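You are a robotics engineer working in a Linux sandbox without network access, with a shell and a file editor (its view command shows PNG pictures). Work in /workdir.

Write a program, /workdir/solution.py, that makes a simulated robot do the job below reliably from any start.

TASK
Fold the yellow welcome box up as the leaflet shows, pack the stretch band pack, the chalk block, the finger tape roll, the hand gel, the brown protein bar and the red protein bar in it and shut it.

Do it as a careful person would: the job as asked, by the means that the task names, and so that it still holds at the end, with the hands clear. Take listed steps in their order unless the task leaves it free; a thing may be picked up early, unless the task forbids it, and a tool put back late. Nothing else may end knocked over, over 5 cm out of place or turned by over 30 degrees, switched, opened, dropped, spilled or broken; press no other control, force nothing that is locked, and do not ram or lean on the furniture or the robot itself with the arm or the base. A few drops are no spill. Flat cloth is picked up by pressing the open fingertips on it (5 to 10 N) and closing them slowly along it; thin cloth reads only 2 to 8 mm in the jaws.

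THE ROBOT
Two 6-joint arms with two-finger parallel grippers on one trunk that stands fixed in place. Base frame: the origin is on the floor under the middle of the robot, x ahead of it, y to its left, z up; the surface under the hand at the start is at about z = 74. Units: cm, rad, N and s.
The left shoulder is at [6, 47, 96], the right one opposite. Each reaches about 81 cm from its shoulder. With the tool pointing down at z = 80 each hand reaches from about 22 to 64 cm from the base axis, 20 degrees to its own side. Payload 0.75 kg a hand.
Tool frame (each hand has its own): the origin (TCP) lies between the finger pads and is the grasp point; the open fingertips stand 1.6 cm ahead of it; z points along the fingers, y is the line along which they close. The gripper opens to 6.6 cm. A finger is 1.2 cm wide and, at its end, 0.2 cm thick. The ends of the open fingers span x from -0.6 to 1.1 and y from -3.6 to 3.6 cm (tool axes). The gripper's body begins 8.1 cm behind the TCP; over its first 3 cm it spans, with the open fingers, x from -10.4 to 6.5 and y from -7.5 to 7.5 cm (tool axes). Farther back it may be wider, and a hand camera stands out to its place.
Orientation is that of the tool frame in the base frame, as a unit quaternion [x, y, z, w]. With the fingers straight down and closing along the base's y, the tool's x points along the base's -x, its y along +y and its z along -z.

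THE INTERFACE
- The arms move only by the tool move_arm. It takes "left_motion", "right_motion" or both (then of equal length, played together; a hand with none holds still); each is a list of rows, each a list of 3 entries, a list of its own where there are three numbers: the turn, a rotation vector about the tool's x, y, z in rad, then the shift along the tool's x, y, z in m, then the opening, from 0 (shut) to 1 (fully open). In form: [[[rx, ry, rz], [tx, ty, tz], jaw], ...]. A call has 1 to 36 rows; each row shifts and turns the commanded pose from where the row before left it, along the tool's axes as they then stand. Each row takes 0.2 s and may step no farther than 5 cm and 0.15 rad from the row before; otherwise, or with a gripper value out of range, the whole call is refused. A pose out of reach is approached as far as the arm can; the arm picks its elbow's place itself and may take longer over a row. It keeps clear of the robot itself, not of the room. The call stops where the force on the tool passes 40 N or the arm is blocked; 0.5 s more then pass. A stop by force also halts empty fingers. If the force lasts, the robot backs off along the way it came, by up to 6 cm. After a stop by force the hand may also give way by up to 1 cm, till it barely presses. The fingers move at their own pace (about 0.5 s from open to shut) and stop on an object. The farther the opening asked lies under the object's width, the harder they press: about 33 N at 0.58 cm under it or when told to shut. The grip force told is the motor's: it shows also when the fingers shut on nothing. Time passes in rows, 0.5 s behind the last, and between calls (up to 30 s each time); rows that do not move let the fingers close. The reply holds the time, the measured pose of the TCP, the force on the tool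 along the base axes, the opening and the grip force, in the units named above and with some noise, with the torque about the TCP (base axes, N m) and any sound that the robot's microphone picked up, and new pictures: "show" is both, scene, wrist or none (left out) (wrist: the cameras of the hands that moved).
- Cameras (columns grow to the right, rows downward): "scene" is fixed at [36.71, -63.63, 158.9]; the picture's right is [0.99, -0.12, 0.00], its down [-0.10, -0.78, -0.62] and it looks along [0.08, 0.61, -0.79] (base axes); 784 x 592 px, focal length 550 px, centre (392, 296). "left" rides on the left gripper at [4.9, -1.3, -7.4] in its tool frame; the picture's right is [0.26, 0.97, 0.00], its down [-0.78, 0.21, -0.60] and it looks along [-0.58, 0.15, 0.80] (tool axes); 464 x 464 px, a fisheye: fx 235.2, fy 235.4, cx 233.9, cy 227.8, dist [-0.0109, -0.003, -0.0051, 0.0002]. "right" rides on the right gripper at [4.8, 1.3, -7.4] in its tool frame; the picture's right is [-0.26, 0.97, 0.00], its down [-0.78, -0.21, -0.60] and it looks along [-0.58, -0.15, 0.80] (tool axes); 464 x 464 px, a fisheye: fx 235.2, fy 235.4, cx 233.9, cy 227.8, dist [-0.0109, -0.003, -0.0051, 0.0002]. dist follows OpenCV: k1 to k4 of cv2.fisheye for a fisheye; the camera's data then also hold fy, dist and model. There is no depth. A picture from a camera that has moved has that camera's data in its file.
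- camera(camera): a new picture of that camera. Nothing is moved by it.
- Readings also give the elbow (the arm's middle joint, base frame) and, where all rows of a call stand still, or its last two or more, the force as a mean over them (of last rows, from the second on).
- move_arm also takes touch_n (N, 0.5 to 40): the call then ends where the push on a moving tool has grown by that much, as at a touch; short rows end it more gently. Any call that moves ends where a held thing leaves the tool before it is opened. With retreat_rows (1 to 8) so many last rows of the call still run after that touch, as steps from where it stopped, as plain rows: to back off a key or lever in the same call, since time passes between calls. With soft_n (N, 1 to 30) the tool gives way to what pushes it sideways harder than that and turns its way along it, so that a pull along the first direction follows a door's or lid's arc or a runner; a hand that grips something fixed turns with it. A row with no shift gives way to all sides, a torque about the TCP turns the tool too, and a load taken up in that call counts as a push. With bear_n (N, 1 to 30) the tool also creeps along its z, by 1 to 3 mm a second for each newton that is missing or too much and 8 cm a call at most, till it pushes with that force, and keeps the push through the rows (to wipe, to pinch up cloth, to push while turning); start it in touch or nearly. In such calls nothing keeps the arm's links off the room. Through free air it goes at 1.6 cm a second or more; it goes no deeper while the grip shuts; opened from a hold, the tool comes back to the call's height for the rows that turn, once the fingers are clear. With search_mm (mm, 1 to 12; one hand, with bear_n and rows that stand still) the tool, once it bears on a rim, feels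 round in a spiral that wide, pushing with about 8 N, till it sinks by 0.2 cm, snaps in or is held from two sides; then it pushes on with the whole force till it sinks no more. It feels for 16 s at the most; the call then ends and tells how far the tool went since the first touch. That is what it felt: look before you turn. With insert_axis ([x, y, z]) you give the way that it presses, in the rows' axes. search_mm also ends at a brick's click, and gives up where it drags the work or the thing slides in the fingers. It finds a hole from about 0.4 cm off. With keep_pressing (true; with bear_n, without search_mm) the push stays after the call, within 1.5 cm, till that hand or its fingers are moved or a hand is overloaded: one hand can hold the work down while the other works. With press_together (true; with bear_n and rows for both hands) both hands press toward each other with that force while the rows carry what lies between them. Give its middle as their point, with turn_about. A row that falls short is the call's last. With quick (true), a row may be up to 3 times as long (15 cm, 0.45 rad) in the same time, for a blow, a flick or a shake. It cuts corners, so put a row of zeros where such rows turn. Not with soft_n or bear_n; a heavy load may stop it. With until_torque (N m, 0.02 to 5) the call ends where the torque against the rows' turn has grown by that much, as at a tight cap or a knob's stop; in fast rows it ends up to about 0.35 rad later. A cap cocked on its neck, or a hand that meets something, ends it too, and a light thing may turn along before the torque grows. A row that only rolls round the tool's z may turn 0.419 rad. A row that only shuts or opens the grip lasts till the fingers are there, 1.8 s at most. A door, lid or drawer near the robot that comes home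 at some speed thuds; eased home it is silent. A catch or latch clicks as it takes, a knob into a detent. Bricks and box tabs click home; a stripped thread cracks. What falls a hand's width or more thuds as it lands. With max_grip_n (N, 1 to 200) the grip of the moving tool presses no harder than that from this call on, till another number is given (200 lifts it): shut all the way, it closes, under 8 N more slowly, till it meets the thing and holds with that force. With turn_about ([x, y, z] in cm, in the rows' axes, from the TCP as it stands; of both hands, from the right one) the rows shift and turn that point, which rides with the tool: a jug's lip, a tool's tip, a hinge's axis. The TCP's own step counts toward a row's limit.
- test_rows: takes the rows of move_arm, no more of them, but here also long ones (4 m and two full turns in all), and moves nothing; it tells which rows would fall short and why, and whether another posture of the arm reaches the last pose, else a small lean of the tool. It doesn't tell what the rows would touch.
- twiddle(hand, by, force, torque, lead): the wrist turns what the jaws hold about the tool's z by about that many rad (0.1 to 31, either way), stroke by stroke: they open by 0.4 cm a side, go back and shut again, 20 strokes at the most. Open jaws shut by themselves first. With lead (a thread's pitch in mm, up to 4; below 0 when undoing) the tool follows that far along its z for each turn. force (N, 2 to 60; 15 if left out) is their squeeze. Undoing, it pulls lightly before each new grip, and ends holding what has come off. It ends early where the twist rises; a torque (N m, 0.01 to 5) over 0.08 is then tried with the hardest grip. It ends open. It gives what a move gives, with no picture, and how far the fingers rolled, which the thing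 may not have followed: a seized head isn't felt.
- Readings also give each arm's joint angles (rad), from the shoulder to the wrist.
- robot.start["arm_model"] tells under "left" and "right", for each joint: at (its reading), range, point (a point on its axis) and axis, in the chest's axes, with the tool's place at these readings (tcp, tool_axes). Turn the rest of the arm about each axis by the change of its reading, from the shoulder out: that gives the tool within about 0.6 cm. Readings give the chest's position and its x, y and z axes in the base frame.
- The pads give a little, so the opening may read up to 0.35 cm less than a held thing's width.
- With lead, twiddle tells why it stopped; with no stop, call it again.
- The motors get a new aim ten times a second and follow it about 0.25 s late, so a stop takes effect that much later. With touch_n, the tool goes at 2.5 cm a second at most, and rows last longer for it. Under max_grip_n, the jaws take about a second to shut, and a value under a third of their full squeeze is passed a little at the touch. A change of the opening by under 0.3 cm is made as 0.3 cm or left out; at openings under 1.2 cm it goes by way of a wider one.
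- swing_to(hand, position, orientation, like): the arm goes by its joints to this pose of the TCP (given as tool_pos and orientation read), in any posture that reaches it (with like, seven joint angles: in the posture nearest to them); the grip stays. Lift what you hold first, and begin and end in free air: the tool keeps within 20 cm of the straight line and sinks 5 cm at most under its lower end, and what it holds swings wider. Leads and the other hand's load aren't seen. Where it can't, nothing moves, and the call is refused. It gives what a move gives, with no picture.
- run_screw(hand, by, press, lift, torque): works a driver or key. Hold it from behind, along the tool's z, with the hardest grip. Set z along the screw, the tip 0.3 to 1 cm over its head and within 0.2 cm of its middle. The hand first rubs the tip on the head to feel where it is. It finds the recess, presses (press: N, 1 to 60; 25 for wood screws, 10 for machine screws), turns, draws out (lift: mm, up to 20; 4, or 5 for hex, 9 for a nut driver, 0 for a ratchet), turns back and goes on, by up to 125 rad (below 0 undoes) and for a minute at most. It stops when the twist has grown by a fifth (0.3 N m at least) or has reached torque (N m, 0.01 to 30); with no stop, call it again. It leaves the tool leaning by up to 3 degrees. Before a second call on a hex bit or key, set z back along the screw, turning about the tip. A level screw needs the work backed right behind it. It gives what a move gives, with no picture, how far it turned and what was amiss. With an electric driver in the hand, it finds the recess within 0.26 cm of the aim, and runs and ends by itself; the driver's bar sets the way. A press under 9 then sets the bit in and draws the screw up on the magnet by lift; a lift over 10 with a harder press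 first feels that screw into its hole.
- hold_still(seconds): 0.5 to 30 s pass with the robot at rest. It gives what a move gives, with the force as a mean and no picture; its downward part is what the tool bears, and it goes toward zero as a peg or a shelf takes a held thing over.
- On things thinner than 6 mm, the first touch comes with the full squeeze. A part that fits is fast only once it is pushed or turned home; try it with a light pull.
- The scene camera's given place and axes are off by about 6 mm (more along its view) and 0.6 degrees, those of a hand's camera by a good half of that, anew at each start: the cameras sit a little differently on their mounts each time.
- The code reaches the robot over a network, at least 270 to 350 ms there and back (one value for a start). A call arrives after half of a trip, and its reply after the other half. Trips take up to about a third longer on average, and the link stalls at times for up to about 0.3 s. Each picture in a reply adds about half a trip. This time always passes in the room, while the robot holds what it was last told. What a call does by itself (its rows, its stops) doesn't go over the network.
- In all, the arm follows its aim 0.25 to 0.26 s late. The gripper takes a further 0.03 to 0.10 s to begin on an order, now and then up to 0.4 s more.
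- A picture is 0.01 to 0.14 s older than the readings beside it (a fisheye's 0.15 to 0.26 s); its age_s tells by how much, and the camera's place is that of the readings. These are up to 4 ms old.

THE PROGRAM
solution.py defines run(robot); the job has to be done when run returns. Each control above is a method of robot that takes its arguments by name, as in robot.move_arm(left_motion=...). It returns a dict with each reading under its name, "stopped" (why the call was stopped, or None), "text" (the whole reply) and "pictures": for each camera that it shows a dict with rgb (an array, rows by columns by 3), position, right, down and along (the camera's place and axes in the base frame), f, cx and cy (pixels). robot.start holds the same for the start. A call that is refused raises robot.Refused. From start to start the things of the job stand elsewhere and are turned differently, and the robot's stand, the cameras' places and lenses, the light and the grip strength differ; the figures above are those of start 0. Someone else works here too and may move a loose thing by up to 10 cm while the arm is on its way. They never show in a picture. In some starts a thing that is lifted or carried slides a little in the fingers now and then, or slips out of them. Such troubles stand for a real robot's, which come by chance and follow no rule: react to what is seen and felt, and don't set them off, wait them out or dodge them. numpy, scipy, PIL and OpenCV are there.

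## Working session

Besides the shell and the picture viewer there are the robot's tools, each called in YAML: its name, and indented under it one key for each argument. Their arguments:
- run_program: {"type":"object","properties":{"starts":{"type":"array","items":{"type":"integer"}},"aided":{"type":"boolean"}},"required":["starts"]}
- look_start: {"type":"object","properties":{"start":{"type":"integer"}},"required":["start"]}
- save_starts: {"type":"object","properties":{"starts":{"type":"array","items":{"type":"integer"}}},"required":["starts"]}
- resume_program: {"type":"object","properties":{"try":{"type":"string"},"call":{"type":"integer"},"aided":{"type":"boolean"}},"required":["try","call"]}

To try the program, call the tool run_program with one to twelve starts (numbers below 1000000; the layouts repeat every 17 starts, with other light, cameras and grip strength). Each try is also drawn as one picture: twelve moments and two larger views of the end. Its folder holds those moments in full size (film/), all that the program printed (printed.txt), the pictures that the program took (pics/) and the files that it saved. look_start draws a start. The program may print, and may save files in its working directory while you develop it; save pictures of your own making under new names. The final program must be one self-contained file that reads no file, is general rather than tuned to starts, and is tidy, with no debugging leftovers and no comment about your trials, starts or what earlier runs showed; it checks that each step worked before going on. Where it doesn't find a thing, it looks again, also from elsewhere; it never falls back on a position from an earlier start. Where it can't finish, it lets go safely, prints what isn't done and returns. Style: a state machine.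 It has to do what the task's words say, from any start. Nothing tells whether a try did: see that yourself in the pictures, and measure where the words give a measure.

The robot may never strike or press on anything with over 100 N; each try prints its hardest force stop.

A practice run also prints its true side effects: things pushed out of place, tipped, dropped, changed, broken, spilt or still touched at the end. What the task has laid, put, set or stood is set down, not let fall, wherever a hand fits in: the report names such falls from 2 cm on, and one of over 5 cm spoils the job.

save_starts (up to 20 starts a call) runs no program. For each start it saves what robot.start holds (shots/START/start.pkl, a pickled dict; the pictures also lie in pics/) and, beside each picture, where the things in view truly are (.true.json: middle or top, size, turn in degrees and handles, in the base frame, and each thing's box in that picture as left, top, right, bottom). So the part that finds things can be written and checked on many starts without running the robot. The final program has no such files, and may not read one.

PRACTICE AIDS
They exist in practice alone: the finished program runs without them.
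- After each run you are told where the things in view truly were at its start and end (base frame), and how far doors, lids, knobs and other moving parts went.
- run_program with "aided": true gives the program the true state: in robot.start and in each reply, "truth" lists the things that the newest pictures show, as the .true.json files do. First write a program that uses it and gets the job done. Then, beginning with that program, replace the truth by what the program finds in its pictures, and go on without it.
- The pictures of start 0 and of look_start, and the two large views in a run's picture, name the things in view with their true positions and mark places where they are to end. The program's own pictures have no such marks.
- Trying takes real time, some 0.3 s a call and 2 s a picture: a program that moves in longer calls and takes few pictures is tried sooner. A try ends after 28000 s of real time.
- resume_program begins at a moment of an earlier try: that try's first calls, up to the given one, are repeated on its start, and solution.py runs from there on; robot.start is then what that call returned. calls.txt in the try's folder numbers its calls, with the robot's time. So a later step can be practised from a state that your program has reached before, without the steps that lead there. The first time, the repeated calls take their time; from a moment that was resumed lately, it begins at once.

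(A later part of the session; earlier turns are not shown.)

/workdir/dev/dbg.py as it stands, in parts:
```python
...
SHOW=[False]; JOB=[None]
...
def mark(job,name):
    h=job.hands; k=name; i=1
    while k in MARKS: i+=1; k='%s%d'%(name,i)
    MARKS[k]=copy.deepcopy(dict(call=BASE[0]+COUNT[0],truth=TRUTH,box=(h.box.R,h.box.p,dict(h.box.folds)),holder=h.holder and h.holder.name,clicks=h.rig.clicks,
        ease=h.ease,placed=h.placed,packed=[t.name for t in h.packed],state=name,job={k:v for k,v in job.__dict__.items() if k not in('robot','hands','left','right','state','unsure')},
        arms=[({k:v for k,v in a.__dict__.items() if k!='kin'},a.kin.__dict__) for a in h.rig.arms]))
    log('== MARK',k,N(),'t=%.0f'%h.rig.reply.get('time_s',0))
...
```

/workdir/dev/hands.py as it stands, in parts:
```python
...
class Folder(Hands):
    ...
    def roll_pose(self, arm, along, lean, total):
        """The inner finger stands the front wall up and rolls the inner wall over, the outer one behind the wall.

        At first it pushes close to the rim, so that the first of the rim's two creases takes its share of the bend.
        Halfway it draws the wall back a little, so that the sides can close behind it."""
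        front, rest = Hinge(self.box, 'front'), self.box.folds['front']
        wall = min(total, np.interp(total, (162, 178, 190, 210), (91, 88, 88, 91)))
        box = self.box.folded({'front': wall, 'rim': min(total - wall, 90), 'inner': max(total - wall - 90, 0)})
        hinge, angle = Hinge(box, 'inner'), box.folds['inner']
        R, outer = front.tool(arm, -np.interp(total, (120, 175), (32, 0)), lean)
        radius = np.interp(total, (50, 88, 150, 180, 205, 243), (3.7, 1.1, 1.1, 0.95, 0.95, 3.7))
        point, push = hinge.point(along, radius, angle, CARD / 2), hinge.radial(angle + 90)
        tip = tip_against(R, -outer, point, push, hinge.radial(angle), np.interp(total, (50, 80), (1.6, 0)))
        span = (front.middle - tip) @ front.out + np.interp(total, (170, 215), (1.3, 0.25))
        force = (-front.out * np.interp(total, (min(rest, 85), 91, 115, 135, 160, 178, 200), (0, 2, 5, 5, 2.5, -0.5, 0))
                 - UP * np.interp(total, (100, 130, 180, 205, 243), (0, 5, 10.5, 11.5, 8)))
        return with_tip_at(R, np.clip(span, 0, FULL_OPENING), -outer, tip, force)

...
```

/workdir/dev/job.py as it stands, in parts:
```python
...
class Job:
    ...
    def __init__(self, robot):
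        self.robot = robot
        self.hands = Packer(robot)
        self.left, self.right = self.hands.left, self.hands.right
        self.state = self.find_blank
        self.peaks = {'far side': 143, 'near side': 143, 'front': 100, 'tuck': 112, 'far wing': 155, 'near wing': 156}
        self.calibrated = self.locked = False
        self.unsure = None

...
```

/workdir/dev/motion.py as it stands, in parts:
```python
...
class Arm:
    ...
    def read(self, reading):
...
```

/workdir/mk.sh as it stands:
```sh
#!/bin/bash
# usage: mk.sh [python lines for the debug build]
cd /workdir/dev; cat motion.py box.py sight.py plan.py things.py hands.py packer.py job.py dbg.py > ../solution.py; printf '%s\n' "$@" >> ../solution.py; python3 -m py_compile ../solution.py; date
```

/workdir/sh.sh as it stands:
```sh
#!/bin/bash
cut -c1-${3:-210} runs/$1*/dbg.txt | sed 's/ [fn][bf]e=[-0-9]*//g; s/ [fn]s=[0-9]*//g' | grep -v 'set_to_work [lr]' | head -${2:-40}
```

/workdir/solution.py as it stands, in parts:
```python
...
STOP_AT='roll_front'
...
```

```bash
cd /workdir && grep MARK runs/100_start132/dbg.txt; cat dev/x5.py; sed -n 131,146p dev/dbg.py | cut -c1-200; cat dev/plan.py
```

```text
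== MARK crease_sides #23 t=61
== MARK crease_sides2 #71 t=163
== MARK crease_sides3 #92 t=225
== MARK turn_ears #92 t=225
== MARK turn_ears2 #132 t=319
== MARK turn_ears3 #145 t=363
== MARK turn_ears4 #158 t=405
== MARK turn_ears5 #171 t=447
== MARK raise_front #171 t=447
def SCRIPT(job):
    h=job.hands; go=h.rig.go; hgo=h.go
    def slow(arm,*way,**o):
        if traceback.extract_stack()[-2].name=='roll_front' and len(way)>3:
            k=11*(len(way)>11)
            if k: go(arm,*way[:k],**o)
            SHOW[0]='scene'
            for w in way[k:]: go(arm,w,**o)
            SHOW[0]=False
            return True
        return go(arm,*way,**o)
    h.go=slow; h.rig.go=slow
    job.state=job.roll_front; job.run()
STOP_AT='crease_lid_flaps'
_conf=Hands.confirm
def _cf(s,arm):
    _conf(s,arm)
    if traceback.extract_stack()[-3].name=='roll_front': s.box=Box(s.box.R,s.box(0,ERR[0],ERR[1]),s.box.folds)
Hands.confirm=_cf
        if self.state.__name__==name:
            if name==STOP_AT: return None
            mark(self,name); SHOW[0]=name in SHOW_IN
        return f(self)
    g.__name__=name; setattr(Job,name,g)
for _n in [n for n,f in Job.__dict__.items() if callable(f) and n not in('__init__','run','let_go','recover','crease') and f.__code__.co_argcount==1]: _wrap(_n)
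RESUME=None; STOP_AT=None; SHOW_IN=(); SCRIPT=None
def run(robot):
    robot=Counted(robot)
    try:
        if RESUME: job=resume(robot,*RESUME)
        else:
            TRUTH.update({short(t['name']):t for t in robot.start.get('truth',[])}); job=JOB[0]=Job(robot)
        SCRIPT(job) if SCRIPT else job.run()
    finally:
        pickle.dump([robot.start]+LOG,open('log.pkl','wb')); pickle.dump(MARKS,open('marks.pkl','wb')); open('dbg.txt','w').write(''.join(OUT))


ARM_REACH = 60.2
WRIST = 20.0
STAND_FRONT, STAND_TOP = 19.5, 83.8
FAR_LIMIT = 64.0
ENOUGH, TOO_TIGHT = 1.5, -0.6
FINGER_BALLS = np.array([[0.3, 0.4, 0.0, 0.7], [0.2, 0.9, -1.6, 1.2], [0, 1.4, -3.7, 1.8], [0, 1.6, -6.0, 2.2]])
BODY_BALLS = np.array([[0, y, -8.9, 2.7] for y in (-5.7, -2.9, 0, 2.9, 5.7)]
                      + [[4.9, 0, -8.3, 2.5], [-5, 0, -12.3, 2.3], [-8.2, 0, -11, 3.1],
                         [0, 0, -13, 3.8], [0, 0, -17, 3.4], [0, 0, -WRIST, 3.7]])
TIP_BALLS = 4


def balls(arm, poses):
    """Balls (x, y, z, radius) that wrap the hand and forearm in each pose; those at the fingertips come first."""
    out = []
    for R, p, jaw, _ in poses:
        finger = FINGER_BALLS + [0, jaw / 2, 0, 0]
        hand = np.vstack([np.stack([finger, finger * [1, -1, 1, 1]], 1).reshape(-1, 4), BODY_BALLS])
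        hand[:, :3] = hand[:, :3] @ R.T + p
        span = hand[-1, :3] - arm.kin.shoulder
        rise = np.sqrt(max(ARM_REACH ** 2 - span @ span, 0)) / 2
        toward_elbow = unit(UP * rise - span / 2)
        out.append(np.vstack([hand] + [np.r_[hand[-1, :3] + toward_elbow * d, 3.2] for d in (6, 12, 18)]))
    return np.array(out)


def gap_between(a, b):
    a, b = a.reshape(-1, 4), b.reshape(-1, 4)
    return (np.linalg.norm(a[:, None, :3] - b[:, :3], axis=-1) - a[:, None, 3] - b[:, 3]).min()


def gap_to_box(body, box, skip=()):
    body, gap = body.reshape(-1, 4), np.inf
    for name, (R, t) in box.frames.items():
        panel = PANELS[name]
        if name not in skip and box.heights[name] > TABLE + 0.8:
            own = (body[:, :3] - t) @ R
            beside = (own[:, :2] @ panel.normals.T - panel.offsets).max(1).clip(0)
            gap = min(gap, (np.hypot(beside, own[:, 2] - CARD / 2) - body[:, 3]).min() - CARD / 2)
    return gap


def margins(arm, poses, box, skip=(), far=FAR_LIMIT):
    """What is to spare, in cm, in reach and toward the table, the robot's stand, the leaflet and the box."""
    body = balls(arm, poses)
    upper = body[:, TIP_BALLS:].reshape(-1, 4)
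    wrists = np.array([p - R[:, 2] * WRIST for R, p, _, _ in poses])
    off_stand = np.hypot((upper[:, 0] - STAND_FRONT).clip(0), (upper[:, 2] - STAND_TOP).clip(0))
    return np.array([(ARM_REACH - np.linalg.norm(wrists - arm.kin.shoulder, axis=1).max() - 1.0) * 0.7,
                     (upper[:, 2] - upper[:, 3]).min() - TABLE,
                     (off_stand - upper[:, 3]).min(),
                     far - (upper[:, 0] + upper[:, 3] - 0.5 * (upper[:, 2] - TABLE)).max(),
                     gap_to_box(body, box, skip)])


def followable(arm, poses):
    q = arm.kin.solve(*poses[0][:2])[0]
    for R, p, _, load in poses:
        q, miss = arm.kin.inverse(R, p, q)
        if miss > 0.02 or q[1] + max(arm.give(q, load)[1], 0.02) > 1.16 or q[4] < 0.22 or abs(q[5]) > 2.98:
            return False
    return True


class Candidate:
    """One way for an arm to do something; its poses are worked out and checked only when asked for."""

    def __init__(self, arm, option, poses_of, box, limits):
        self.arm, self.option, self.poses_of, self.box, self.limits = arm, option, poses_of, box, limits

    @cached_property
    def poses(self):
        return self.poses_of(*self.option)

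    @cached_property
    def spare(self):
        ends = self.poses[::max(1, len(self.poses) - 1)]
        approach = [above(pose, self.box, part) for pose in ends for part in (0.25, 0.6)]
        return margins(self.arm, self.poses + approach, self.box, **self.limits).min()

    @cached_property
    def body(self):
        return balls(self.arm, self.poses + [above(pose, self.box) for pose in self.poses])

    @cached_property
    def followable(self):
        return followable(self.arm, self.poses)


def candidates(arm, options, poses_of, box, **limits):
    return [Candidate(arm, option, poses_of, box, limits) for option in options]


def choose(dislike, *groups):
    """One candidate from each group: the least disliked ones that leave enough room, to each other as well."""
    best, best_rating = None, -np.inf
    rated = [(dislike(*(value for one in team for value in one.option)), team) for team in product(*groups)]
    for cost, team in sorted(rated, key=lambda entry: entry[0]):
        needed = max(best_rating + cost, TOO_TIGHT)
        if needed >= ENOUGH:
            break
        if all(one.spare > needed for one in team):
            spare = min([one.spare for one in team] + [gap_between(a.body, b.body) - 1.5 for a, b in combinations(team, 2)])
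            if spare > needed and all(one.followable for one in team):
                best, best_rating = team, min(spare, ENOUGH) - cost
    if best is None:
        raise Setback('a place is out of reach')
    return [value for one in best for value in one.option]


def above(pose, box, part=1.0):
    """The pose drawn up, and a little back along the fingers, till they clear the box."""
    lowest = min((pose.p + pose.R @ lowest_corner(pose.R, y))[2] for y in (-3.3, 3.3))
    rise = max(0.0, max(TABLE + 8.5, box.top + 2.5) - lowest) * part
    slant = pose.R[:, 2] * [1, 1, 0]
    return Pose(pose.R, pose.p + (UP - slant * min(1.0, 0.3 / max(np.linalg.norm(slant), 1e-6))) * rise, pose.jaw)


class Hinge:
    """A panel's hinge as it lies in the room: out points along the unfolded panel, up the way it folds."""

    def __init__(self, box, name):
        panel = PANELS[name]
        R, t = box.frames[panel.parent]
        self.middle, self.axis, self.out, self.up = R @ panel.pivot + t, R @ panel.axis, R @ panel.out, R @ UP
        self.width = {'front': 11.2, 'rim': 6.0}.get(name, panel.width)
        self.length = np.ptp(panel.outline @ panel.axis[:2])

    def radial(self, degrees):
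        return spin(self.axis, degrees) @ self.out

    def point(self, along, radius, degrees, behind=0.0):
        """A point beside the panel's back when it is folded by so many degrees."""
        return self.middle + self.axis * along + self.radial(degrees) * radius - self.radial(degrees + 90) * behind

    def tool(self, arm, tilt, lean, flip=1):
        """Jaws across a level hinge, leant along it away from the shoulder and tilted about it; and the outer finger."""
        away = self.axis * np.sign(self.axis @ (self.middle - arm.kin.shoulder))
        R = spin(self.axis, tilt) @ tool_axes(leaning(away, lean), x=-away * flip)
        return R, np.sign(R[:, 1] @ self.out)

    def torque(self, degrees, rest):
        """About what the crease resists with, in N cm."""
        return CREASE_TORQUE * self.length * np.clip((degrees - rest) / (18 + 0.6 * max(rest, 0)), 0, 1)


CREASE_TORQUE = 1.1


def rest_after(peak):
    return 0.63 * (peak - 10)


FINGER_TIP = np.array([[-0.1, 0.0, 1.6], [0.95, 0.0, 1.6], [0.95, 0.2, 1.6], [-0.1, 0.2, 1.6]])
FINGER_TAPER = np.array([[-0.3, 0.0, -1], [0.14, 0.0, -1], [0.14, 0.5, -1], [-0.3, 0.5, -1]])


def tip_against(R, finger, point, push, edgeward, depth):
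    """Where a fingertip's middle lies when the finger, so deep inside a panel's free edge, pushes on it at a point."""
    mirror = np.array([1, finger, 1])
    corners = ((FINGER_TIP - FINGER_TIP.mean(0)) * mirror) @ R.T
    taper = (FINGER_TAPER * mirror) @ R.T
    hull = np.vstack([corners, corners + taper * (depth / (taper @ edgeward).clip(0.6))[:, None]])
    return point - push * (hull @ push).max()


def with_tip_at(R, jaw, finger, tip, force=(0, 0, 0)):
    reach = R @ ((FINGER_TIP.mean(0) + [0, jaw / 2, 0]) * [1, finger, 1])
    return Pose(R, tip - reach, float(jaw), np.r_[force, np.cross(reach, force)])
```

```bash
cd /workdir && python3 - <<'E'
import re
s=open('dev/dbg.py').read()
s=s.replace("""            if name==STOP_AT: return None
            mark(self,name); SHOW[0]=name in SHOW_IN""","""            mark(self,name); SHOW[0]=name in SHOW_IN
            if name==STOP_AT: return None""")
open('dev/dbg.py','w').write(s)
s=open('dev/job.py').read()
s=s.replace("'far side': 143, 'near side': 143","'far side': 153, 'near side': 153")
open('dev/job.py','w').write(s)
E
./mk.sh "RESUME=('100_start132','raise_front')" "TRIES=1" "STOP_AT='roll_front'"
```

```text
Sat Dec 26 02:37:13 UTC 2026
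```

resume_program:
  try: "100_start132"
  call: 171
  aided: true

```text
start 132: the program ran to its end; ended at 495 s after 18 calls; force stops 0; side effects: wb box is still touched; picture: runs/101_start132/film.png
truly, at the start (base frame, cm): yellow welcome box middle [40.7, -0.6, 74.1], turned -170.0 degrees; stretch band pack middle [47.5, 32.7, 75.0], turned -12.0 degrees; yellow welcome box inside top [40.7, -0.8, 74.3], turned -170.0 degrees; chalk block middle [47.0, 25.0, 75.1], turned -93.0 degrees; finger tape roll middle [56.8, 32.7, 75.2], turned -96.0 degrees; hand gel middle [59.8, 21.4, 75.0], turned -12.0 degrees; brown protein bar middle [33.4, 25.0, 74.9], turned 11.0 degrees; red protein bar middle [33.7, 34.6, 74.9], turned 9.0 degrees; yellow welcome box right side middle [27.4, -2.9, 74.1], turned to 0.0 degrees (shut 90.0, open 0.0); yellow welcome box right front ear middle [25.5, 8.2, 74.1], turned to -0.0 degrees (shut 90.0, open 0.0); star collar middle [45.5, 46.0, 74.9], turned -56.0 degrees; dumbbell bar middle [36.5, 52.0, 76.1], turned 89.0 degrees; small yellow plate middle [56.5, 40.5, 78.6], turned 0.0 degrees; medium green plate middle [56.5, 44.9, 79.6], turned 0.0 degrees; yellow welcome box right back ear middle [29.4, -14.0, 74.1], turned to 0.0 degrees (shut 90.0, open 0.0); yellow welcome box front wall middle [38.7, 10.7, 74.1], turned to -0.0 degrees (shut 90.0, open 0.0)
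truly, at the end (base frame, cm): yellow welcome box middle [40.2, -5.0, 74.1], turned -169.0 degrees; stretch band pack middle [47.5, 32.7, 75.0], turned -12.0 degrees; yellow welcome box inside top [40.3, -5.2, 74.3], turned -169.0 degrees; chalk block middle [47.0, 25.0, 75.1], turned -93.0 degrees; hand gel middle [59.8, 21.4, 75.0], turned -12.0 degrees; yellow welcome box back wall middle [42.3, -16.2, 74.2], turned to 0.2 degrees (shut 90.0, open 0.0); yellow welcome box right back ear middle [34.1, -14.6, 77.0], turned to 90.1 degrees (shut 90.0, open 0.0); yellow welcome box left back ear middle [49.4, -11.8, 77.0], turned to 89.3 degrees (shut 90.0, open 0.0); yellow welcome box right side middle [29.7, -7.0, 76.9], turned to 88.9 degrees (shut 90.0, open 0.0); yellow welcome box inner wall middle [37.6, 9.4, 80.6], turned to 13.3 degrees (shut 90.0, open 0.0); yellow welcome box left front ear middle [46.4, 4.6, 77.0], turned to 89.7 degrees (shut 90.0, open 0.0); yellow welcome box wall top middle [37.8, 7.8, 78.0], turned to 4.8 degrees (shut 90.0, open 0.0); yellow welcome box left side middle [50.8, -3.0, 76.9], turned to 88.7 degrees (shut 90.0, open 0.0); yellow welcome box front wall middle [38.3, 5.6, 76.0], turned to 41.3 degrees (shut 90.0, open 0.0); yellow welcome box right front ear middle [31.1, 1.8, 77.0], turned to 89.1 degrees (shut 90.0, open 0.0); yellow welcome box lid middle [44.3, -27.0, 74.2], turned to -0.2 degrees (shut 90.0, open 0.0)
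truly, parts that move: yellow welcome box right side turns from 90 (shut) to 0 (open) degrees: 0 at the start, 0 to 150.3 on the way, 88.9 at the end; yellow welcome box right front ear turns from 90 (shut) to 0 (open) degrees: -0 at the start, -42.2 to 149.6 on the way, 89.1 at the end; yellow welcome box right back ear turns from 90 (shut) to 0 (open) degrees: 0 at the start, -42.1 to 151.3 on the way, 90.1 at the end; yellow welcome box front wall turns from 90 (shut) to 0 (open) degrees: -0 at the start, -0.1 to 85.9 on the way, 41.3 at the end; yellow welcome box left side turns from 90 (shut) to 0 (open) degrees: 0 at the start, 0 to 148.5 on the way, 88.7 at the end; yellow welcome box left front ear turns from 90 (shut) to 0 (open) degrees: -0 at the start, -34.7 to 150.6 on the way, 89.7 at the end; yellow welcome box left back ear turns from 90 (shut) to 0 (open) degrees: 0 at the start, -34.7 to 150 on the way, 89.3 at the end; yellow welcome box back wall turns from 90 (shut) to 0 (open) degrees: -0 at the start, -0.1 to 0.2 on the way, 0.2 at the end
```

```bash
cd /workdir && ./mk.sh "RESUME=('101_start132','roll_front')" "TRIES=1" "ERR=(0.35,-0.15)" "$(cat dev/x5.py)"
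```

```text
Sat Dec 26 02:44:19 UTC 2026
```

resume_program:
  try: "101_start132"
  call: 189
  aided: true

```text
start 132: the program ran to its end; ended at 629 s after 73 calls; force stops 0; side effects: none; picture: runs/102_start132/film.png
truly, at the start (base frame, cm): yellow welcome box middle [40.7, -0.6, 74.1], turned -170.0 degrees; stretch band pack middle [47.5, 32.7, 75.0], turned -12.0 degrees; yellow welcome box inside top [40.7, -0.8, 74.3], turned -170.0 degrees; chalk block middle [47.0, 25.0, 75.1], turned -93.0 degrees; finger tape roll middle [56.8, 32.7, 75.2], turned -96.0 degrees; hand gel middle [59.8, 21.4, 75.0], turned -12.0 degrees; brown protein bar middle [33.4, 25.0, 74.9], turned 11.0 degrees; red protein bar middle [33.7, 34.6, 74.9], turned 9.0 degrees; yellow welcome box right side middle [27.4, -2.9, 74.1], turned to 0.0 degrees (shut 90.0, open 0.0); yellow welcome box right front ear middle [25.5, 8.2, 74.1], turned to -0.0 degrees (shut 90.0, open 0.0); star collar middle [45.5, 46.0, 74.9], turned -56.0 degrees; dumbbell bar middle [36.5, 52.0, 76.1], turned 89.0 degrees; small yellow plate middle [56.5, 40.5, 78.6], turned 0.0 degrees; medium green plate middle [56.5, 44.9, 79.6], turned 0.0 degrees; yellow welcome box right back ear middle [29.4, -14.0, 74.1], turned to 0.0 degrees (shut 90.0, open 0.0); yellow welcome box front wall middle [38.7, 10.7, 74.1], turned to -0.0 degrees (shut 90.0, open 0.0)
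truly, at the end (base frame, cm): yellow welcome box middle [40.4, -4.5, 74.2], turned -169.0 degrees; yellow welcome box inside top [40.4, -4.6, 74.3], turned -169.0 degrees; chalk block middle [47.0, 25.0, 75.1], turned -93.0 degrees; finger tape roll middle [56.8, 32.7, 75.2], turned -96.0 degrees; hand gel middle [59.8, 21.4, 75.0], turned -12.0 degrees; brown protein bar middle [33.4, 25.0, 74.9], turned 11.0 degrees; red protein bar middle [33.7, 34.6, 74.9], turned 9.0 degrees; yellow welcome box wall top middle [38.8, 3.8, 79.7], turned to 85.5 degrees (shut 90.0, open 0.0); yellow welcome box inner wall middle [38.9, 3.4, 77.0], turned to 93.7 degrees (shut 90.0, open 0.0); yellow welcome box front wall middle [38.8, 4.1, 76.9], turned to 89.5 degrees (shut 90.0, open 0.0); yellow welcome box right side middle [29.9, -6.4, 76.9], turned to 90.8 degrees (shut 90.0, open 0.0); yellow welcome box left side middle [50.8, -2.5, 76.9], turned to 90.5 degrees (shut 90.0, open 0.0); yellow welcome box right back ear middle [34.4, -14.1, 76.9], turned to 89.0 degrees (shut 90.0, open 0.0); yellow welcome box left back ear middle [49.5, -11.3, 76.9], turned to 88.2 degrees (shut 90.0, open 0.0); yellow welcome box right lid wing middle [32.4, -29.0, 74.2], turned to 0.4 degrees (shut 90.0, open 0.0); yellow welcome box back wall middle [42.5, -15.7, 74.2], turned to -0.1 degrees (shut 90.0, open 0.0)
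truly, parts that move: yellow welcome box right side turns from 90 (shut) to 0 (open) degrees: 0 at the start, 0 to 91 on the way, 90.8 at the end; yellow welcome box right front ear turns from 90 (shut) to 0 (open) degrees: -0 at the start, -0 to 107.9 on the way, 89.6 at the end; yellow welcome box right back ear turns from 90 (shut) to 0 (open) degrees: 0 at the start, 0 to 90.2 on the way, 89 at the end; yellow welcome box front wall turns from 90 (shut) to 0 (open) degrees: -0 at the start, -0.1 to 91.1 on the way, 89.5 at the end; yellow welcome box back wall turns from 90 (shut) to 0 (open) degrees: 0.1 at the start, -0.1 to 0.4 on the way, -0.1 at the end; yellow welcome box left back ear turns from 90 (shut) to 0 (open) degrees: 89.3 at the start, 88.2 to 89.3 on the way, 88.2 at the end; yellow welcome box left side turns from 90 (shut) to 0 (open) degrees: 88.7 at the start, 88.2 to 91 on the way, 90.5 at the end; yellow welcome box wall top turns from 90 (shut) to 0 (open) degrees: 0.6 at the start, -0 to 98.2 on the way, 85.5 at the end
```

```bash
cd /workdir && ./sh.sh 102_start132 70 200 | sed 's/slow //; s/op [0-9.]* T//'
```

```text
== MARK roll_front #189 t=495
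#189   choose set_to_work [0, 0, 25, 10, 0, 15] [3.08 1.76] 1.7s
#190 l d [-0.    0.19  0.03] F [ 7. -4. -2.] op 0.00 
#191 r d [-0.01 -0.22 -0.01] F [-1. -0. -3.] op 0.00 
#192 r d [-0.32 -0.27  0.01] F [-6. -5.  2.] op 0.00 
#193 r d [-0.12 -0.08  0.11] F [-2. -1. 27.] op 0.00 
#194 r d [-0.12 -0.07  0.1 ] F [-5. -2. 29.] op 0.00 
#195 l d [-0.03  0.29  0.04] F [ 4. -3. -2.] op 0.00 
#195   V [39.75 -4.3 ] 12.0 q 0.73 0.78 0.59 0.31 0.82 0.64 {} T 40.2 -5.0 11/0 front=41 inner=13 rim=5
#196 l d [0.06 0.11 0.15] F [-3.  4.  3.] op 0.00 
#197 l d [-0.07  0.11  0.09] F [-7. 13.  9.] op 2.34 
#198 l d [-0.08  0.15  0.16] F [-8. 14. 12.]  40.2 -5.0 11/0 front=91 inner=22 rim=18
#199 l d [-0.06  0.16  0.23] F [-7. 13. 12.]  40.2 -5.0 10/0 front=91 inner=23 rim=28
#200 l d [-0.02  0.12  0.39] F [-6. 11. 13.]  40.3 -5.0 10/0 front=91 inner=23 rim=35
#201 l d [ 0.   -0.05  0.11] F [ 5. -2.  2.]  40.3 -5.0 10/0 front=91 inner=18 rim=26
#202 l d [-0.21 -0.39  0.02] F [ 5. -4. -3.]  40.3 -5.0 10/0 front=89 inner=15 rim=18
#203 l d [-0.08 -0.35  0.08] F [ 5. -5. -4.]  40.3 -5.0 10/0 front=82 inner=15 rim=18
#204 l d [-0.04 -0.2  -0.09] F [ 4. -4. -3.]  40.3 -5.0 10/0 front=66 inner=14 rim=17
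#205 l d [0.07 0.03 0.13] F [-4.  6.  2.]  40.3 -5.0 11/0 front=79 inner=14 rim=17
#206 l d [ 0.11 -0.11  0.2 ] F [-5.  5.  3.]  40.3 -5.0 11/0 front=83 inner=14 rim=17
#207 l d [ 0.13 -0.16  0.3 ] F [-4.  7.  2.]  40.3 -5.0 11/0 front=86 inner=14 rim=17
#208 l d [ 0.02 -0.33  0.2 ] F [-4.  6.  4.]  40.3 -5.0 11/0 front=90 inner=14 rim=17
#209 l d [ 0.01 -0.29  0.18] F [-5.  8.  7.]  40.3 -5.0 11/0 front=90 inner=16 rim=23
#210 l d [-0.   -0.24  0.19] F [-5.  8.  8.]  40.3 -5.0 11/0 front=90 inner=19 rim=30
#211 l d [ 0.01 -0.22  0.33] F [-5.  8.  9.]  40.3 -5.0 11/0 front=90 inner=22 rim=33
#212 l d [-0.02 -0.18  0.35] F [-4.  9. 11.]  40.3 -5.0 11/0 front=90 inner=24 rim=41
#213 l d [-0.03 -0.25  0.4 ] F [-3.  5. 12.]  40.3 -5.0 11/0 front=90 inner=24 rim=49
#214 l d [ 0.  -0.2  0.4] F [-2.  3. 13.]  40.3 -5.0 11/0 front=88 inner=24 rim=62
#215 l d [-0.07  0.06  0.23] F [-3.  4. 14.]  40.3 -5.0 11/0 front=83 inner=24 rim=83
#216 l d [-0.06  0.06  0.3 ] F [-2.  3. 16.]  40.3 -5.0 11/0 front=82 inner=24 rim=85
#217 l d [-0.1   0.16  0.37] F [-5.  7. 18.]  40.3 -5.0 11/0 front=83 inner=24 rim=87
#218 l d [-0.06  0.02  0.38] F [-4.  5. 16.]  40.3 -5.0 11/0 front=87 inner=25 rim=93
#219 r d [ 0.26  0.11 -0.26] F [ 3.  2. -3.] op 0.00 
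#220 l d [-0.06 -0.17  0.2 ] F [-3.  2. 13.]  40.3 -5.0 11/0 front=90 inner=32 rim=98
#221 l d [-0.19 -0.24 -0.24] F [-0. -1.  8.]  40.2 -4.5 11/0 front=90 inner=38 rim=98
#222 l d [-0.26 -0.03 -0.14] F [0. 0. 9.]  40.1 -4.3 11/0 front=90 inner=45 rim=98
#223 l d [-0.45  0.25 -0.76] F [ 1. -2.  5.]  40.0 -3.9 11/0 front=90 inner=57 rim=97
#224 l d [-0.24  0.42 -0.6 ] F [ 5. -7. -1.] op 2.88 
#225 l d [ 0.23 -0.09  0.58] F [ 2. -3. -5.] op 0.82 
#226 l d [-0.31  0.42 -0.56] F [ 1. -1.  4.] op 0.86 
#227 l d [-0.33  0.47 -0.56] F [ 0. -2.  2.] op 0.88 
#228 l d [-0.33  0.54 -0.54] F [-3.  3.  0.] op 0.90 
#229 l d [ 0.14 -0.05  0.16] F [ 1. -2. -3.] op 6.60 
#230 l d [ 0.28 -0.1  -0.24] F [ 0. -0. -3.] op 6.60 
#231 r d [-0.   -0.1   0.11] F [ 5.  4. -1.] op 6.60 
#232 l d [0.02 0.06 0.04] F [-7. 10.  0.] op 6.60 
#233 l d [0.03 0.02 0.06] F [-7. 10. -0.] op 6.60 
#233   V [40.03 -3.45] 11.3 q 0.86 0.85 0.98 0.98 0.77 0.81 0.81 0.83 {'front': 86, 'inner': 90} T 40.2 -3.8 11/0 front=90 inner=109 rim=70
== MARK lock_front #233 t=578
#234 l d [-0.09 -0.22 -0.07] F [ 6. -9. -2.] op 0.00 
#235 l d [-0.08 -0.21 -0.06] F [ 5. -8. -2.] op 0.00 
#235   V [40.   -3.09] 11.2 q 0.88 {} T 40.2 -3.8 11/0 front=90 inner=109 rim=70
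#236 l d [-0.   -0.19  0.13] F [-0. -0.  2.] op 0.00 
#237 l d [-0.13  0.18 -0.49] F [ 5. -7. -0.] op 0.00 
#238 l d [0.04 0.03 0.16] F [ 0. -1. -4.] op 0.00 
#239 l d [ 0.2  -0.08  0.25] F [ 4. -6. 25.] op 0.00 
#240 l d [0.37 0.13 0.05] F [ 0.  0. -3.] op 0.00 
#241 l d [0.44 0.17 0.12] F [-0. -0. -4.] op 0.00 
#241   choose straddle_front [0] [4.02] 0.0s
#242 l d [0.16 0.12 0.12] F [-7.  7.  0.] op 3.38 
#243 l d [0.17 0.11 0.12] F [-6.  7.  1.] op 3.38 
#243   V [39.97 -2.85] 11.5 q 0.92 {} T 40.1 -3.7 11/0 front=90 inner=108 rim=70
#244 l d [ 0.12  0.07 -0.18] F [  8. -10.  -1.] op 3.38 
#245 l d [ 0.11  0.07 -0.05] F [ 6. -7. -2.] op 3.38 
#246 l d [-0.1  -0.04  0.05] F [ 7. -8. -2.] op 3.38 
#247 l d [-0.2  -0.1   0.32] F [ 1. -1.  2.] op 3.38 
#248 l d [-0.39  0.47 -0.87] F [ 3. -3. 12.] op 3.36 
#249 l d [ 0.01 -0.05  0.04] F [-4.  4.  1.] op 0.80 
#250 l d [ 0.01  0.02 -0.07] F [ 4. -5. 15.] op 0.84 
#251 l d [ 0.01  0.03 -0.06] F [ 1. -2. 11.] op 0.86 
```

```bash
cd /workdir && sed -i 's/(3.7, 1.1, 1.1, 0.95, 0.95, 3.7))/(3.7, 0.9, 0.9, 0.85, 0.9, 3.7))/' dev/hands.py && grep -n "radius = " dev/hands.py && ./mk.sh "RESUME=('096_start147','roll_front')" "TRIES=1" "ERR=(-0.4,0.15)" "$(cat dev/x5.py)"
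```

```text
406:        radius = np.interp(total, (50, 88, 150, 180, 205, 243), (3.7, 0.9, 0.9, 0.85, 0.9, 3.7))
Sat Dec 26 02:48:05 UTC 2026
```

resume_program:
  try: "096_start147"
  call: 159
  aided: true

```text
start 147: the program ran to its end; ended at 587 s after 68 calls; force stops 0; side effects: none; picture: runs/103_start147/film.png
truly, at the start (base frame, cm): yellow welcome box middle [41.0, -3.5, 74.1], turned 167.0 degrees; stretch band pack middle [49.1, 32.9, 75.0], turned 14.0 degrees; yellow welcome box inside top [41.0, -3.7, 74.3], turned 167.0 degrees; chalk block middle [47.5, 22.2, 75.1], turned -65.0 degrees; finger tape roll middle [59.7, 35.1, 75.2], turned -83.0 degrees; hand gel middle [57.9, 25.6, 75.0], turned 10.0 degrees; brown protein bar middle [33.8, 22.7, 74.9], turned 10.0 degrees; red protein bar middle [34.6, 33.3, 74.9], turned 13.0 degrees; yellow welcome box right side middle [28.0, -0.4, 74.1], turned to 0.0 degrees (shut 90.0, open 0.0); yellow welcome box right front ear middle [30.6, 10.6, 74.1], turned to -0.0 degrees (shut 90.0, open 0.0); yellow welcome box right back ear middle [25.4, -11.3, 74.1], turned to 0.0 degrees (shut 90.0, open 0.0); yellow welcome box front wall middle [43.7, 7.6, 74.1], turned to -0.0 degrees (shut 90.0, open 0.0); yellow welcome box wall top middle [44.4, 10.6, 74.1], turned to -0.0 degrees (shut 90.0, open 0.0); yellow welcome box back wall middle [38.4, -14.6, 74.1], turned to -0.0 degrees (shut 90.0, open 0.0); yellow welcome box inner wall middle [45.1, 13.6, 74.1], turned to -0.0 degrees (shut 90.0, open 0.0); yellow welcome box right lid wing middle [23.7, -22.7, 74.1], turned to 0.0 degrees (shut 90.0, open 0.0)
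truly, at the end (base frame, cm): yellow welcome box middle [43.0, -8.2, 74.2], turned -170.0 degrees; stretch band pack middle [49.1, 32.9, 75.0], turned 14.0 degrees; yellow welcome box inside top [43.0, -8.4, 74.3], turned -170.0 degrees; chalk block middle [47.5, 22.2, 75.1], turned -65.0 degrees; finger tape roll middle [59.7, 35.1, 75.2], turned -83.0 degrees; hand gel middle [57.9, 25.6, 75.0], turned 10.0 degrees; brown protein bar middle [33.8, 22.7, 74.9], turned 10.0 degrees; red protein bar middle [34.6, 33.3, 74.9], turned 13.0 degrees; yellow welcome box right lid wing middle [34.9, -32.7, 74.2], turned to 0.7 degrees (shut 90.0, open 0.0); yellow welcome box right back ear middle [36.7, -17.9, 77.1], turned to 88.4 degrees (shut 90.0, open 0.0); yellow welcome box lid middle [47.0, -30.2, 74.1], turned to 0.0 degrees (shut 90.0, open 0.0); yellow welcome box back wall middle [45.0, -19.4, 74.2], turned to -0.0 degrees (shut 90.0, open 0.0); star collar middle [45.5, 46.0, 74.9], turned -56.0 degrees; yellow welcome box lid flap middle [48.9, -40.4, 74.2], turned to 0.6 degrees (shut 90.0, open 0.0); dumbbell bar middle [36.5, 52.0, 76.1], turned 89.0 degrees; yellow welcome box right side middle [32.3, -10.2, 76.9], turned to 86.4 degrees (shut 90.0, open 0.0)
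truly, parts that move: yellow welcome box right side turns from 90 (shut) to 0 (open) degrees: 0 at the start, 0 to 89.4 on the way, 86.4 at the end; yellow welcome box right front ear turns from 90 (shut) to 0 (open) degrees: -0 at the start, -0 to 93.1 on the way, 88.6 at the end; yellow welcome box right back ear turns from 90 (shut) to 0 (open) degrees: 0 at the start, 0 to 89.7 on the way, 88.4 at the end; yellow welcome box front wall turns from 90 (shut) to 0 (open) degrees: -0 at the start, -0 to 90.6 on the way, 33.4 at the end; yellow welcome box wall top turns from 90 (shut) to 0 (open) degrees: -0 at the start, -0 to 27.3 on the way, 8.7 at the end; yellow welcome box back wall turns from 90 (shut) to 0 (open) degrees: -0 at the start, -3.4 to 0.3 on the way, -0 at the end; yellow welcome box inner wall turns from 90 (shut) to 0 (open) degrees: -0 at the start, -0 to 133 on the way, 38.4 at the end; yellow welcome box right lid wing turns from 90 (shut) to 0 (open) degrees: 0 at the start, 0 to 0.7 on the way, 0.7 at the end
#224 lock_front: the box is not seen as expected
#226 Not done: the box is not folded up; the stretch band pack is not packed; the chalk block is not packed; the finger tape roll is not packed; the hand gel is not packed; the brown protein bar is not packed; the red protein bar is not packed; the lid is not shut
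```

```bash
cd /workdir && ./sh.sh 103_start147 80 200 | sed 's/slow //; s/op [0-9.]* T//' | sed -n '8,80p'
```

```text
#165 l d [0.18 0.43 0.15] F [ 3. -2. -2.] op 0.00 
#165   V [40.66 -5.02] 13.8 q 0.98 {} T 40.5 -5.3 13/0 inner=19 rim=1
#166 l d [-0.21  0.19  0.19] F [-4.  4.  1.] op 0.00 
#167 l d [-0.09 -0.24  0.36] F [-5. 10.  7.] op 2.25 
#168 l d [-0.1  -0.19  0.45] F [-4.  9.  7.]  40.4 -5.3 13/0 front=90 inner=40 rim=13
#169 l d [-0.11 -0.18  0.39] F [-3.  7.  9.]  40.4 -5.3 13/0 front=91 inner=44 rim=19
#170 l d [-0.11 -0.17  0.48] F [-2.  5.  9.]  40.4 -5.3 13/0 front=91 inner=45 rim=21
#171 l d [-0.06 -0.3   0.39] F [ 4. -3.  2.]  40.4 -5.3 13/0 front=90 inner=37 rim=18
#172 l d [-0.13 -0.4   0.45] F [ 5. -5. -2.]  40.4 -5.4 13/0 front=90 inner=27 rim=11
#173 l d [-0.11 -0.44  0.45] F [ 4. -5. -3.]  40.4 -5.4 13/0 front=86 inner=26 rim=11
#174 l d [-0.17 -0.28  0.3 ] F [ 5. -4. -2.]  40.4 -5.4 13/0 front=72 inner=25 rim=10
#175 l d [-0.07 -0.44  0.67] F [-4.  6.  3.]  40.4 -5.4 13/0 front=86 inner=25 rim=10
#176 l d [-0.05 -0.48  0.64] F [-3.  6.  4.]  40.4 -5.4 13/0 front=88 inner=25 rim=10
#177 l d [-0.09 -0.44  0.63] F [-3.  5.  4.]  40.4 -5.4 13/0 front=90 inner=25 rim=10
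#178 l d [-0.09 -0.46  0.67] F [-3.  6.  5.]  40.4 -5.4 13/0 front=90 inner=27 rim=11
#179 l d [-0.14 -0.43  0.56] F [-3.  5.  6.]  40.4 -5.4 13/0 front=90 inner=32 rim=14
#180 l d [-0.15 -0.41  0.47] F [-3.  6.  6.]  40.4 -5.4 13/0 front=90 inner=37 rim=18
#181 l d [-0.15 -0.41  0.56] F [-3.  6.  8.]  40.4 -5.4 13/0 front=90 inner=40 rim=19
#182 l d [-0.16 -0.37  0.45] F [-2.  5.  9.]  40.4 -5.4 13/0 front=90 inner=46 rim=22
#183 l d [-0.16 -0.33  0.42] F [-1.  3. 10.]  40.4 -5.4 13/0 front=90 inner=54 rim=23
#184 l d [-0.3   0.21 -0.31] F [-1.  2.  8.]  40.4 -5.4 13/0 front=82 inner=87 rim=27
#185 l d [-0.27  0.15 -0.19] F [-3.  4. 11.]  40.4 -5.4 13/0 front=82 inner=89 rim=27
#186 l d [-0.3   0.28 -0.12] F [-3.  4. 13.]  40.4 -5.4 13/0 front=82 inner=92 rim=27
#187 l d [-0.32  0.31 -0.32] F [-2.  5. 10.]  40.4 -5.4 13/0 front=85 inner=102 rim=27
#188 l d [-0.37  0.35 -0.47] F [-3.  5.  8.]  40.4 -5.4 13/0 front=87 inner=110 rim=27
#189 r d [-0.04  0.07 -0.15] F [ 5.  4. -2.] op 0.00 
#190 l d [-0.54  0.38 -0.93] F [-0.  1.  6.]  40.3 -5.1 13/0 front=88 inner=118 rim=23
#191 l d [-0.59  0.43 -0.89] F [-5.  7.  5.]  40.3 -5.1 13/0 front=89 inner=122 rim=22
#192 l d [-0.61  0.42 -0.92] F [-4.  6.  5.]  40.3 -5.1 13/0 front=90 inner=128 rim=22
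#193 l d [-0.55  0.27 -0.76] F [-0. -0.  5.]  40.3 -5.1 13/0 front=90 inner=130 rim=22
#194 l d [-0.32  0.42 -0.67] F [ 4. -7.  1.] op 2.97 
#195 l d [ 0.19 -0.01  0.24] F [ 0. -1. -4.] op 2.55 
#196 l d [-0.11  0.33 -0.67] F [-5.  8.  2.] op 2.97 
#197 l d [ 0.29 -0.57  0.51] F [-2.  3. -3.] op 2.61 
#198 l d [-0.42  0.43 -0.65] F [ 4. -6. -3.] op 3.03 
#199 l d [ 0.3  -0.29  0.99] F [ 0. -0. -4.] op 2.91 
#200 l d [-0.1   0.25 -0.65] F [-2.  3.  4.] op 3.21 
#201 l d [ 0.26 -0.41  0.57] F [-3.  5. -1.] op 3.09 
#202 l d [-0.31  0.35 -0.63] F [ 6. -8.  0.] op 3.84 
#203 l d [ 0.15 -0.23  0.69] F [-0.  0. -4.] op 3.84 
#204 l d [-0.15  0.33 -0.61] F [ 1. -1.  6.] op 4.38 
#205 l d [ 0.16 -0.16  0.09] F [ 0. -0. -2.] op 4.35 
#206 l d [-0.3   0.39 -0.43] F [ 1.  0. -2.] op 4.65 
#207 l d [ 0.46 -1.58  2.59] F [-0. -1.  4.] op 0.33 
#208 l d [-0.02  0.36 -0.23] F [ 6. -8. 16.] op 0.42 
#209 l d [-0.05  0.67 -0.45] F [-2.  4. 12.] op 0.75 
#210 l d [-0.02  0.64 -0.47] F [-4.  6.  9.] op 0.87 
#211 l d [ 0.17  0.42 -0.35] F [ 1. -1. -1.] op 6.57 
#212 l d [ 0.26  0.71 -0.66] F [-0.  1. -4.] op 6.57 
#213 r d [ 0.08 -0.05  0.08] F [ 5.  3. -1.] op 6.57 
#214 l d [ 0.12  0.27 -0.36] F [-7. 10. -0.] op 6.57 
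#215 l d [ 0.13  0.26 -0.36] F [-8. 10. -0.] op 6.57 
#215   V [42.6  -5.58] 10.4 q 0.47 0.75 0.63 0.7 0.22 0.73 0.31 0.72 {'front': 93, 'inner': 18} T 43.3 -9.7 10/0 front=52 inner=49 rim=11
== MARK lock_front #215 t=563
#216 l d [ 0.19  0.18 -0.22] F [  8. -10.  -2.] op 0.00 
#217 l d [ 0.18  0.2  -0.22] F [ 7. -9. -1.] op 0.00 
#217   V [42.14 -5.24] 10.6 q 0.81 {} T 43.3 -9.7 10/0 front=35 inner=47 rim=11
#218 l d [-0.1   0.08  0.05] F [ 1. -2.  2.] op 0.00 
#219 l d [-0.1  -0.02 -0.02] F [ 1. -2.  2.] op 0.00 
#220 l d [-1.16  1.48 -3.6 ] F [ 2. -2.  3.] op 0.00 
#221 l d [-0.03 -0.14 -0.31] F [-0.  1. -3.] op 0.00 
#222 l d [ 0.02 -0.33 -0.  ] F [ 5. -6. -2.] op 0.00 
#222   choose straddle_front [0] [1.87] 0.0s
#223 l d [ 0.03  0.11 -0.23] F [-4.  6.  0.] op 3.36 
#224 l d [ 0.04  0.1  -0.24] F [-3.  4.  1.] op 3.36 
#224   V [42.14 -5.24] 10.6 q 0.0 0.38 0.39 0.35 0.2 0.39 {} T 43.0 -9.1 11/0 front=33 inner=38 rim=9
!! #224 lock_front: the box is not seen as expected
#225 l d [ 0.06  0.1  -0.24] F [-3.  4.  0.] op 3.36 
#226 r d [-0.04 -0.23  0.11] F [ 2.  1. -0.] op 6.57 
== MARK give_up #226 t=583
!! #226 Not done: the box is not folded up; the stretch band pack is not packed; the chalk block is not packed; the finger tape roll is not packed; the hand gel is not packed; the brown protein bar is
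#227 l d [ 0.06  0.14 -0.02] F [ 5. -4.  1.] op 6.57 
```

```bash
cd /workdir && ls runs | tail -22 | tr '\n' ' '; for r in runs/09[789]*147 runs/09[789]*; do echo $r $(grep -c . $r/dbg.txt) $(grep -o 'inner=[0-9]* rim=[0-9]*' $r/dbg.txt | tail -1); done
```

```text
093_start132 094_start132 095_start132 096_start143 096_start144 096_start145 096_start146 096_start147 096_start148 096_start149 096_start150 096_start151 096_start152 096_start153 096_start154 097_start147 098_start147 099_start132 100_start132 101_start132 102_start132 103_start147 runs/097_start147 58
runs/098_start147 56
runs/097_start147 58
runs/098_start147 56
runs/099_start132 39
```

```bash
cd /workdir && for r in 097_start147 098_start147; do echo $r; ./sh.sh $r 80 200 | sed 's/slow //; s/op [0-9.]* T//; s/ 40\.[0-9] -5\.[0-9] 1[0-9]\/0//' | sed -n '9,38p'; done
```

```text
097_start147
#165   V [40.59 -4.77] 13.6 q 0.67 0.69 0.96 0.27 0.68 0.69 {} T inner=19 rim=1
#166 l d [-0.27  0.21  0.27] F [-4.  4.  3.] op 0.00 
#167 l d [-0.1  -0.35  0.47] F [-3.  8.  6.] op 2.40 
#168 l d [-0.1  -0.28  0.41] F [-4.  7.  7.]  front=90 inner=38 rim=12
#169 l d [-0.08 -0.3   0.54] F [-3.  7. 10.]  front=90 inner=42 rim=14
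#170 l d [-0.09 -0.3   0.47] F [-3.  4. 10.]  front=90 inner=45 rim=20
#171 l d [-0.06 -0.41  0.42] F [ 5. -3.  2.]  front=90 inner=34 rim=15
#172 l d [-0.16 -0.47  0.26] F [ 5. -4. -2.]  front=89 inner=25 rim=10
#173 l d [-0.17 -0.41  0.18] F [ 3. -5. -3.]  front=83 inner=24 rim=9
#174 l d [-0.12 -0.21  0.22] F [ 4. -6. -2.]  front=68 inner=23 rim=8
#175 l d [-0.21 -0.34  0.29] F [-4.  7.  3.]  front=83 inner=24 rim=8
#176 l d [-0.21 -0.4   0.36] F [-4.  7.  2.]  front=86 inner=24 rim=8
#177 l d [-0.25 -0.45  0.43] F [-4.  7.  2.]  front=88 inner=24 rim=8
#178 l d [-0.24 -0.54  0.46] F [-3.  5.  5.]  front=90 inner=24 rim=9
#179 l d [-0.24 -0.48  0.42] F [-4.  6.  5.]  front=90 inner=29 rim=12
#180 l d [-0.23 -0.51  0.45] F [-3.  7.  7.]  front=90 inner=34 rim=15
#181 l d [-0.23 -0.38  0.43] F [-4.  7.  8.]  front=90 inner=39 rim=18
#182 l d [-0.23 -0.41  0.48] F [-3.  5. 10.]  front=90 inner=44 rim=21
#183 l d [-0.22 -0.39  0.4 ] F [-2.  4.  9.]  front=90 inner=49 rim=27
#184 l d [-0.34  0.02 -0.13] F [-3.  4.  9.]  front=82 inner=58 rim=51
#185 l d [-0.32 -0.02  0.09] F [-4.  4. 13.]  front=82 inner=58 rim=53
#186 l d [-0.32  0.01  0.03] F [-3.  5. 12.]  front=82 inner=58 rim=59
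#187 l d [-0.31 -0.02 -0.03] F [-2.  4. 12.]  front=83 inner=58 rim=65
#188 l d [-0.33  0.07 -0.13] F [-3.  4. 13.]  front=85 inner=58 rim=74
#189 r d [ 0.24 -0.09 -0.13] F [ 2.  1. -3.] op 0.00 
#190 l d [-0.55  0.3  -0.9 ] F [-4.  4.  7.]  40.3 -4.6 13/0 front=88 inner=56 rim=87
#191 l d [-0.56  0.31 -0.8 ] F [-5.  6.  7.]  40.3 -4.6 13/0 front=88 inner=58 rim=89
#192 l d [-0.55  0.29 -0.86] F [-4.  5.  5.]  40.3 -4.6 13/0 front=88 inner=60 rim=91
#193 l d [-0.55  0.24 -0.81] F [ 2. -3.  5.]  40.3 -4.5 13/0 front=89 inner=63 rim=92
#194 l d [-0.27  0.38 -0.54] F [ 6. -8. -0.] op 2.91 
098_start147
#165   V [40.63 -5.02] 13.8 q 0.69 0.96 {} T inner=19 rim=1
#166 l d [-0.33  0.27  0.27] F [-3.  3.  3.] op 0.00 
#167 l d [-0.09 -0.21  0.39] F [-5.  9.  6.] op 2.40 
#168 l d [-0.07 -0.23  0.4 ] F [-4.  8.  7.]  front=90 inner=42 rim=14
#169 l d [-0.09 -0.19  0.36] F [-3.  6.  9.]  front=91 inner=45 rim=18
#170 l d [-0.08 -0.21  0.4 ] F [-3.  6.  8.]  front=90 inner=49 rim=20
#171 l d [-0.06 -0.28  0.34] F [ 5. -3.  1.]  front=90 inner=40 rim=16
#172 l d [-0.12 -0.45  0.35] F [ 6. -5. -2.]  front=90 inner=30 rim=11
#173 l d [-0.13 -0.41  0.35] F [ 5. -5. -2.]  front=85 inner=29 rim=10
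#174 l d [-0.01 -0.27  0.32] F [ 5. -5. -4.]  front=72 inner=26 rim=9
#175 l d [-0.03 -0.43  0.61] F [-4.  6.  4.]  front=85 inner=28 rim=9
#176 l d [-0.06 -0.47  0.6 ] F [-3.  6.  3.]  front=87 inner=28 rim=9
#177 l d [-0.05 -0.44  0.64] F [-4.  6.  4.]  front=89 inner=28 rim=10
#178 l d [-0.06 -0.5   0.58] F [-3.  5.  5.]  front=90 inner=31 rim=11
#179 l d [-0.13 -0.46  0.53] F [-4.  6.  4.]  front=90 inner=35 rim=13
#180 l d [-0.11 -0.47  0.54] F [-2.  6.  6.]  front=90 inner=39 rim=15
#181 l d [-0.13 -0.37  0.42] F [-4.  5.  7.]  front=90 inner=45 rim=18
#182 l d [-0.11 -0.43  0.42] F [-1.  3.  8.]  front=90 inner=50 rim=20
#183 l d [-0.16 -0.28  0.22] F [-2.  5. 10.]  front=88 inner=65 rim=21
#184 l d [-0.29  0.26 -0.43] F [-3.  5.  7.]  front=82 inner=94 rim=21
#185 l d [-0.26  0.2  -0.22] F [-3.  4. 10.]  front=82 inner=96 rim=21
#186 l d [-0.24  0.16 -0.21] F [-3.  4. 10.]  front=83 inner=100 rim=20
#187 l d [-0.27  0.23 -0.48] F [ 2. -2.  9.]  front=86 inner=110 rim=20
#188 l d [-0.34  0.33 -0.67] F [-3.  4.  7.]  front=88 inner=119 rim=20
#189 r d [ 0.19 -0.09 -0.22] F [ 1.  1. -3.] op 0.00 
#190 l d [-0.52  0.49 -0.99] F [-4.  5.  6.]  front=88 inner=126 rim=16
#191 l d [-0.53  0.45 -0.88] F [-5.  7.  6.]  front=89 inner=127 rim=16
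#192 l d [-0.4   0.3  -0.87] F [ 2. -2.  6.]  front=90 inner=132 rim=16
#193 l d [-0.4   0.24 -0.37] F [-0.  0.  9.]  front=90 inner=132 rim=19
#194 l d [-0.22  0.19 -0.56] F [ 2. -4.  6.] op 2.91 
```

```bash
cd /workdir && grep -o '^#[0-9]*\|[fn]fe=[0-9]*\|[fn]s=[0-9]*\|front=[0-9]*\|rim=[0-9]*' runs/102_start132/dbg.txt | tr '\n' ' ' | sed 's/#/\n#/g' | grep front | cut -c1-70 | awk '{printf "%s | ", $0} NR%2==0{print ""}'
```

```text
#195 fs=89 front=41 nfe=89 ns=89 rim=5  | #198 ffe=106 fs=88 front=91 nfe=106 ns=88 rim=18  | 
#199 ffe=108 fs=88 front=91 nfe=108 ns=88 rim=28  | #200 ffe=108 fs=88 front=91 nfe=108 ns=88 rim=35  | 
#201 ffe=102 fs=88 front=91 nfe=102 ns=88 rim=26  | #202 ffe=90 fs=88 front=89 nfe=90 ns=88 rim=18  | 
#203 ffe=90 fs=88 front=82 nfe=89 ns=88 rim=18  | #204 ffe=90 fs=88 front=66 nfe=89 ns=88 rim=17  | 
#205 ffe=90 fs=88 front=79 nfe=89 ns=88 rim=17  | #206 ffe=90 fs=88 front=83 nfe=89 ns=88 rim=17  | 
#207 ffe=90 fs=88 front=86 nfe=89 ns=88 rim=17  | #208 ffe=90 fs=88 front=90 nfe=90 ns=88 rim=17  | 
#209 ffe=90 fs=88 front=90 nfe=90 ns=88 rim=23  | #210 ffe=90 fs=88 front=90 nfe=90 ns=88 rim=30  | 
#211 ffe=90 fs=88 front=90 nfe=90 ns=88 rim=33  | #212 ffe=90 fs=88 front=90 nfe=90 ns=88 rim=41  | 
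#213 ffe=90 fs=88 front=90 nfe=90 ns=88 rim=49  | #214 ffe=90 fs=88 front=88 nfe=90 ns=88 rim=62  | 
#215 ffe=89 fs=88 front=83 nfe=89 ns=88 rim=83  | #216 ffe=89 fs=89 front=82 nfe=89 ns=89 rim=85  | 
#217 ffe=89 fs=90 front=83 nfe=89 ns=90 rim=87  | #218 ffe=92 fs=91 front=87 nfe=92 ns=91 rim=93  | 
#220 ffe=92 fs=91 front=90 nfe=92 ns=91 rim=98  | #221 ffe=91 fs=91 front=90 nfe=91 ns=91 rim=98  | 
#222 ffe=91 fs=91 front=90 nfe=90 ns=91 rim=98  | #223 ffe=90 fs=91 front=90 nfe=90 ns=91 rim=97  | 
#233 ffe=90 fs=91 front=90 ns=91 rim=70  | #235 ffe=90 fs=91 front=90 ns=91 rim=70  | 
#243 ffe=90 fs=91 front=90 ns=91 rim=70  | #256 ffe=90 fs=91 front=90 ns=91 rim=76  | 
```

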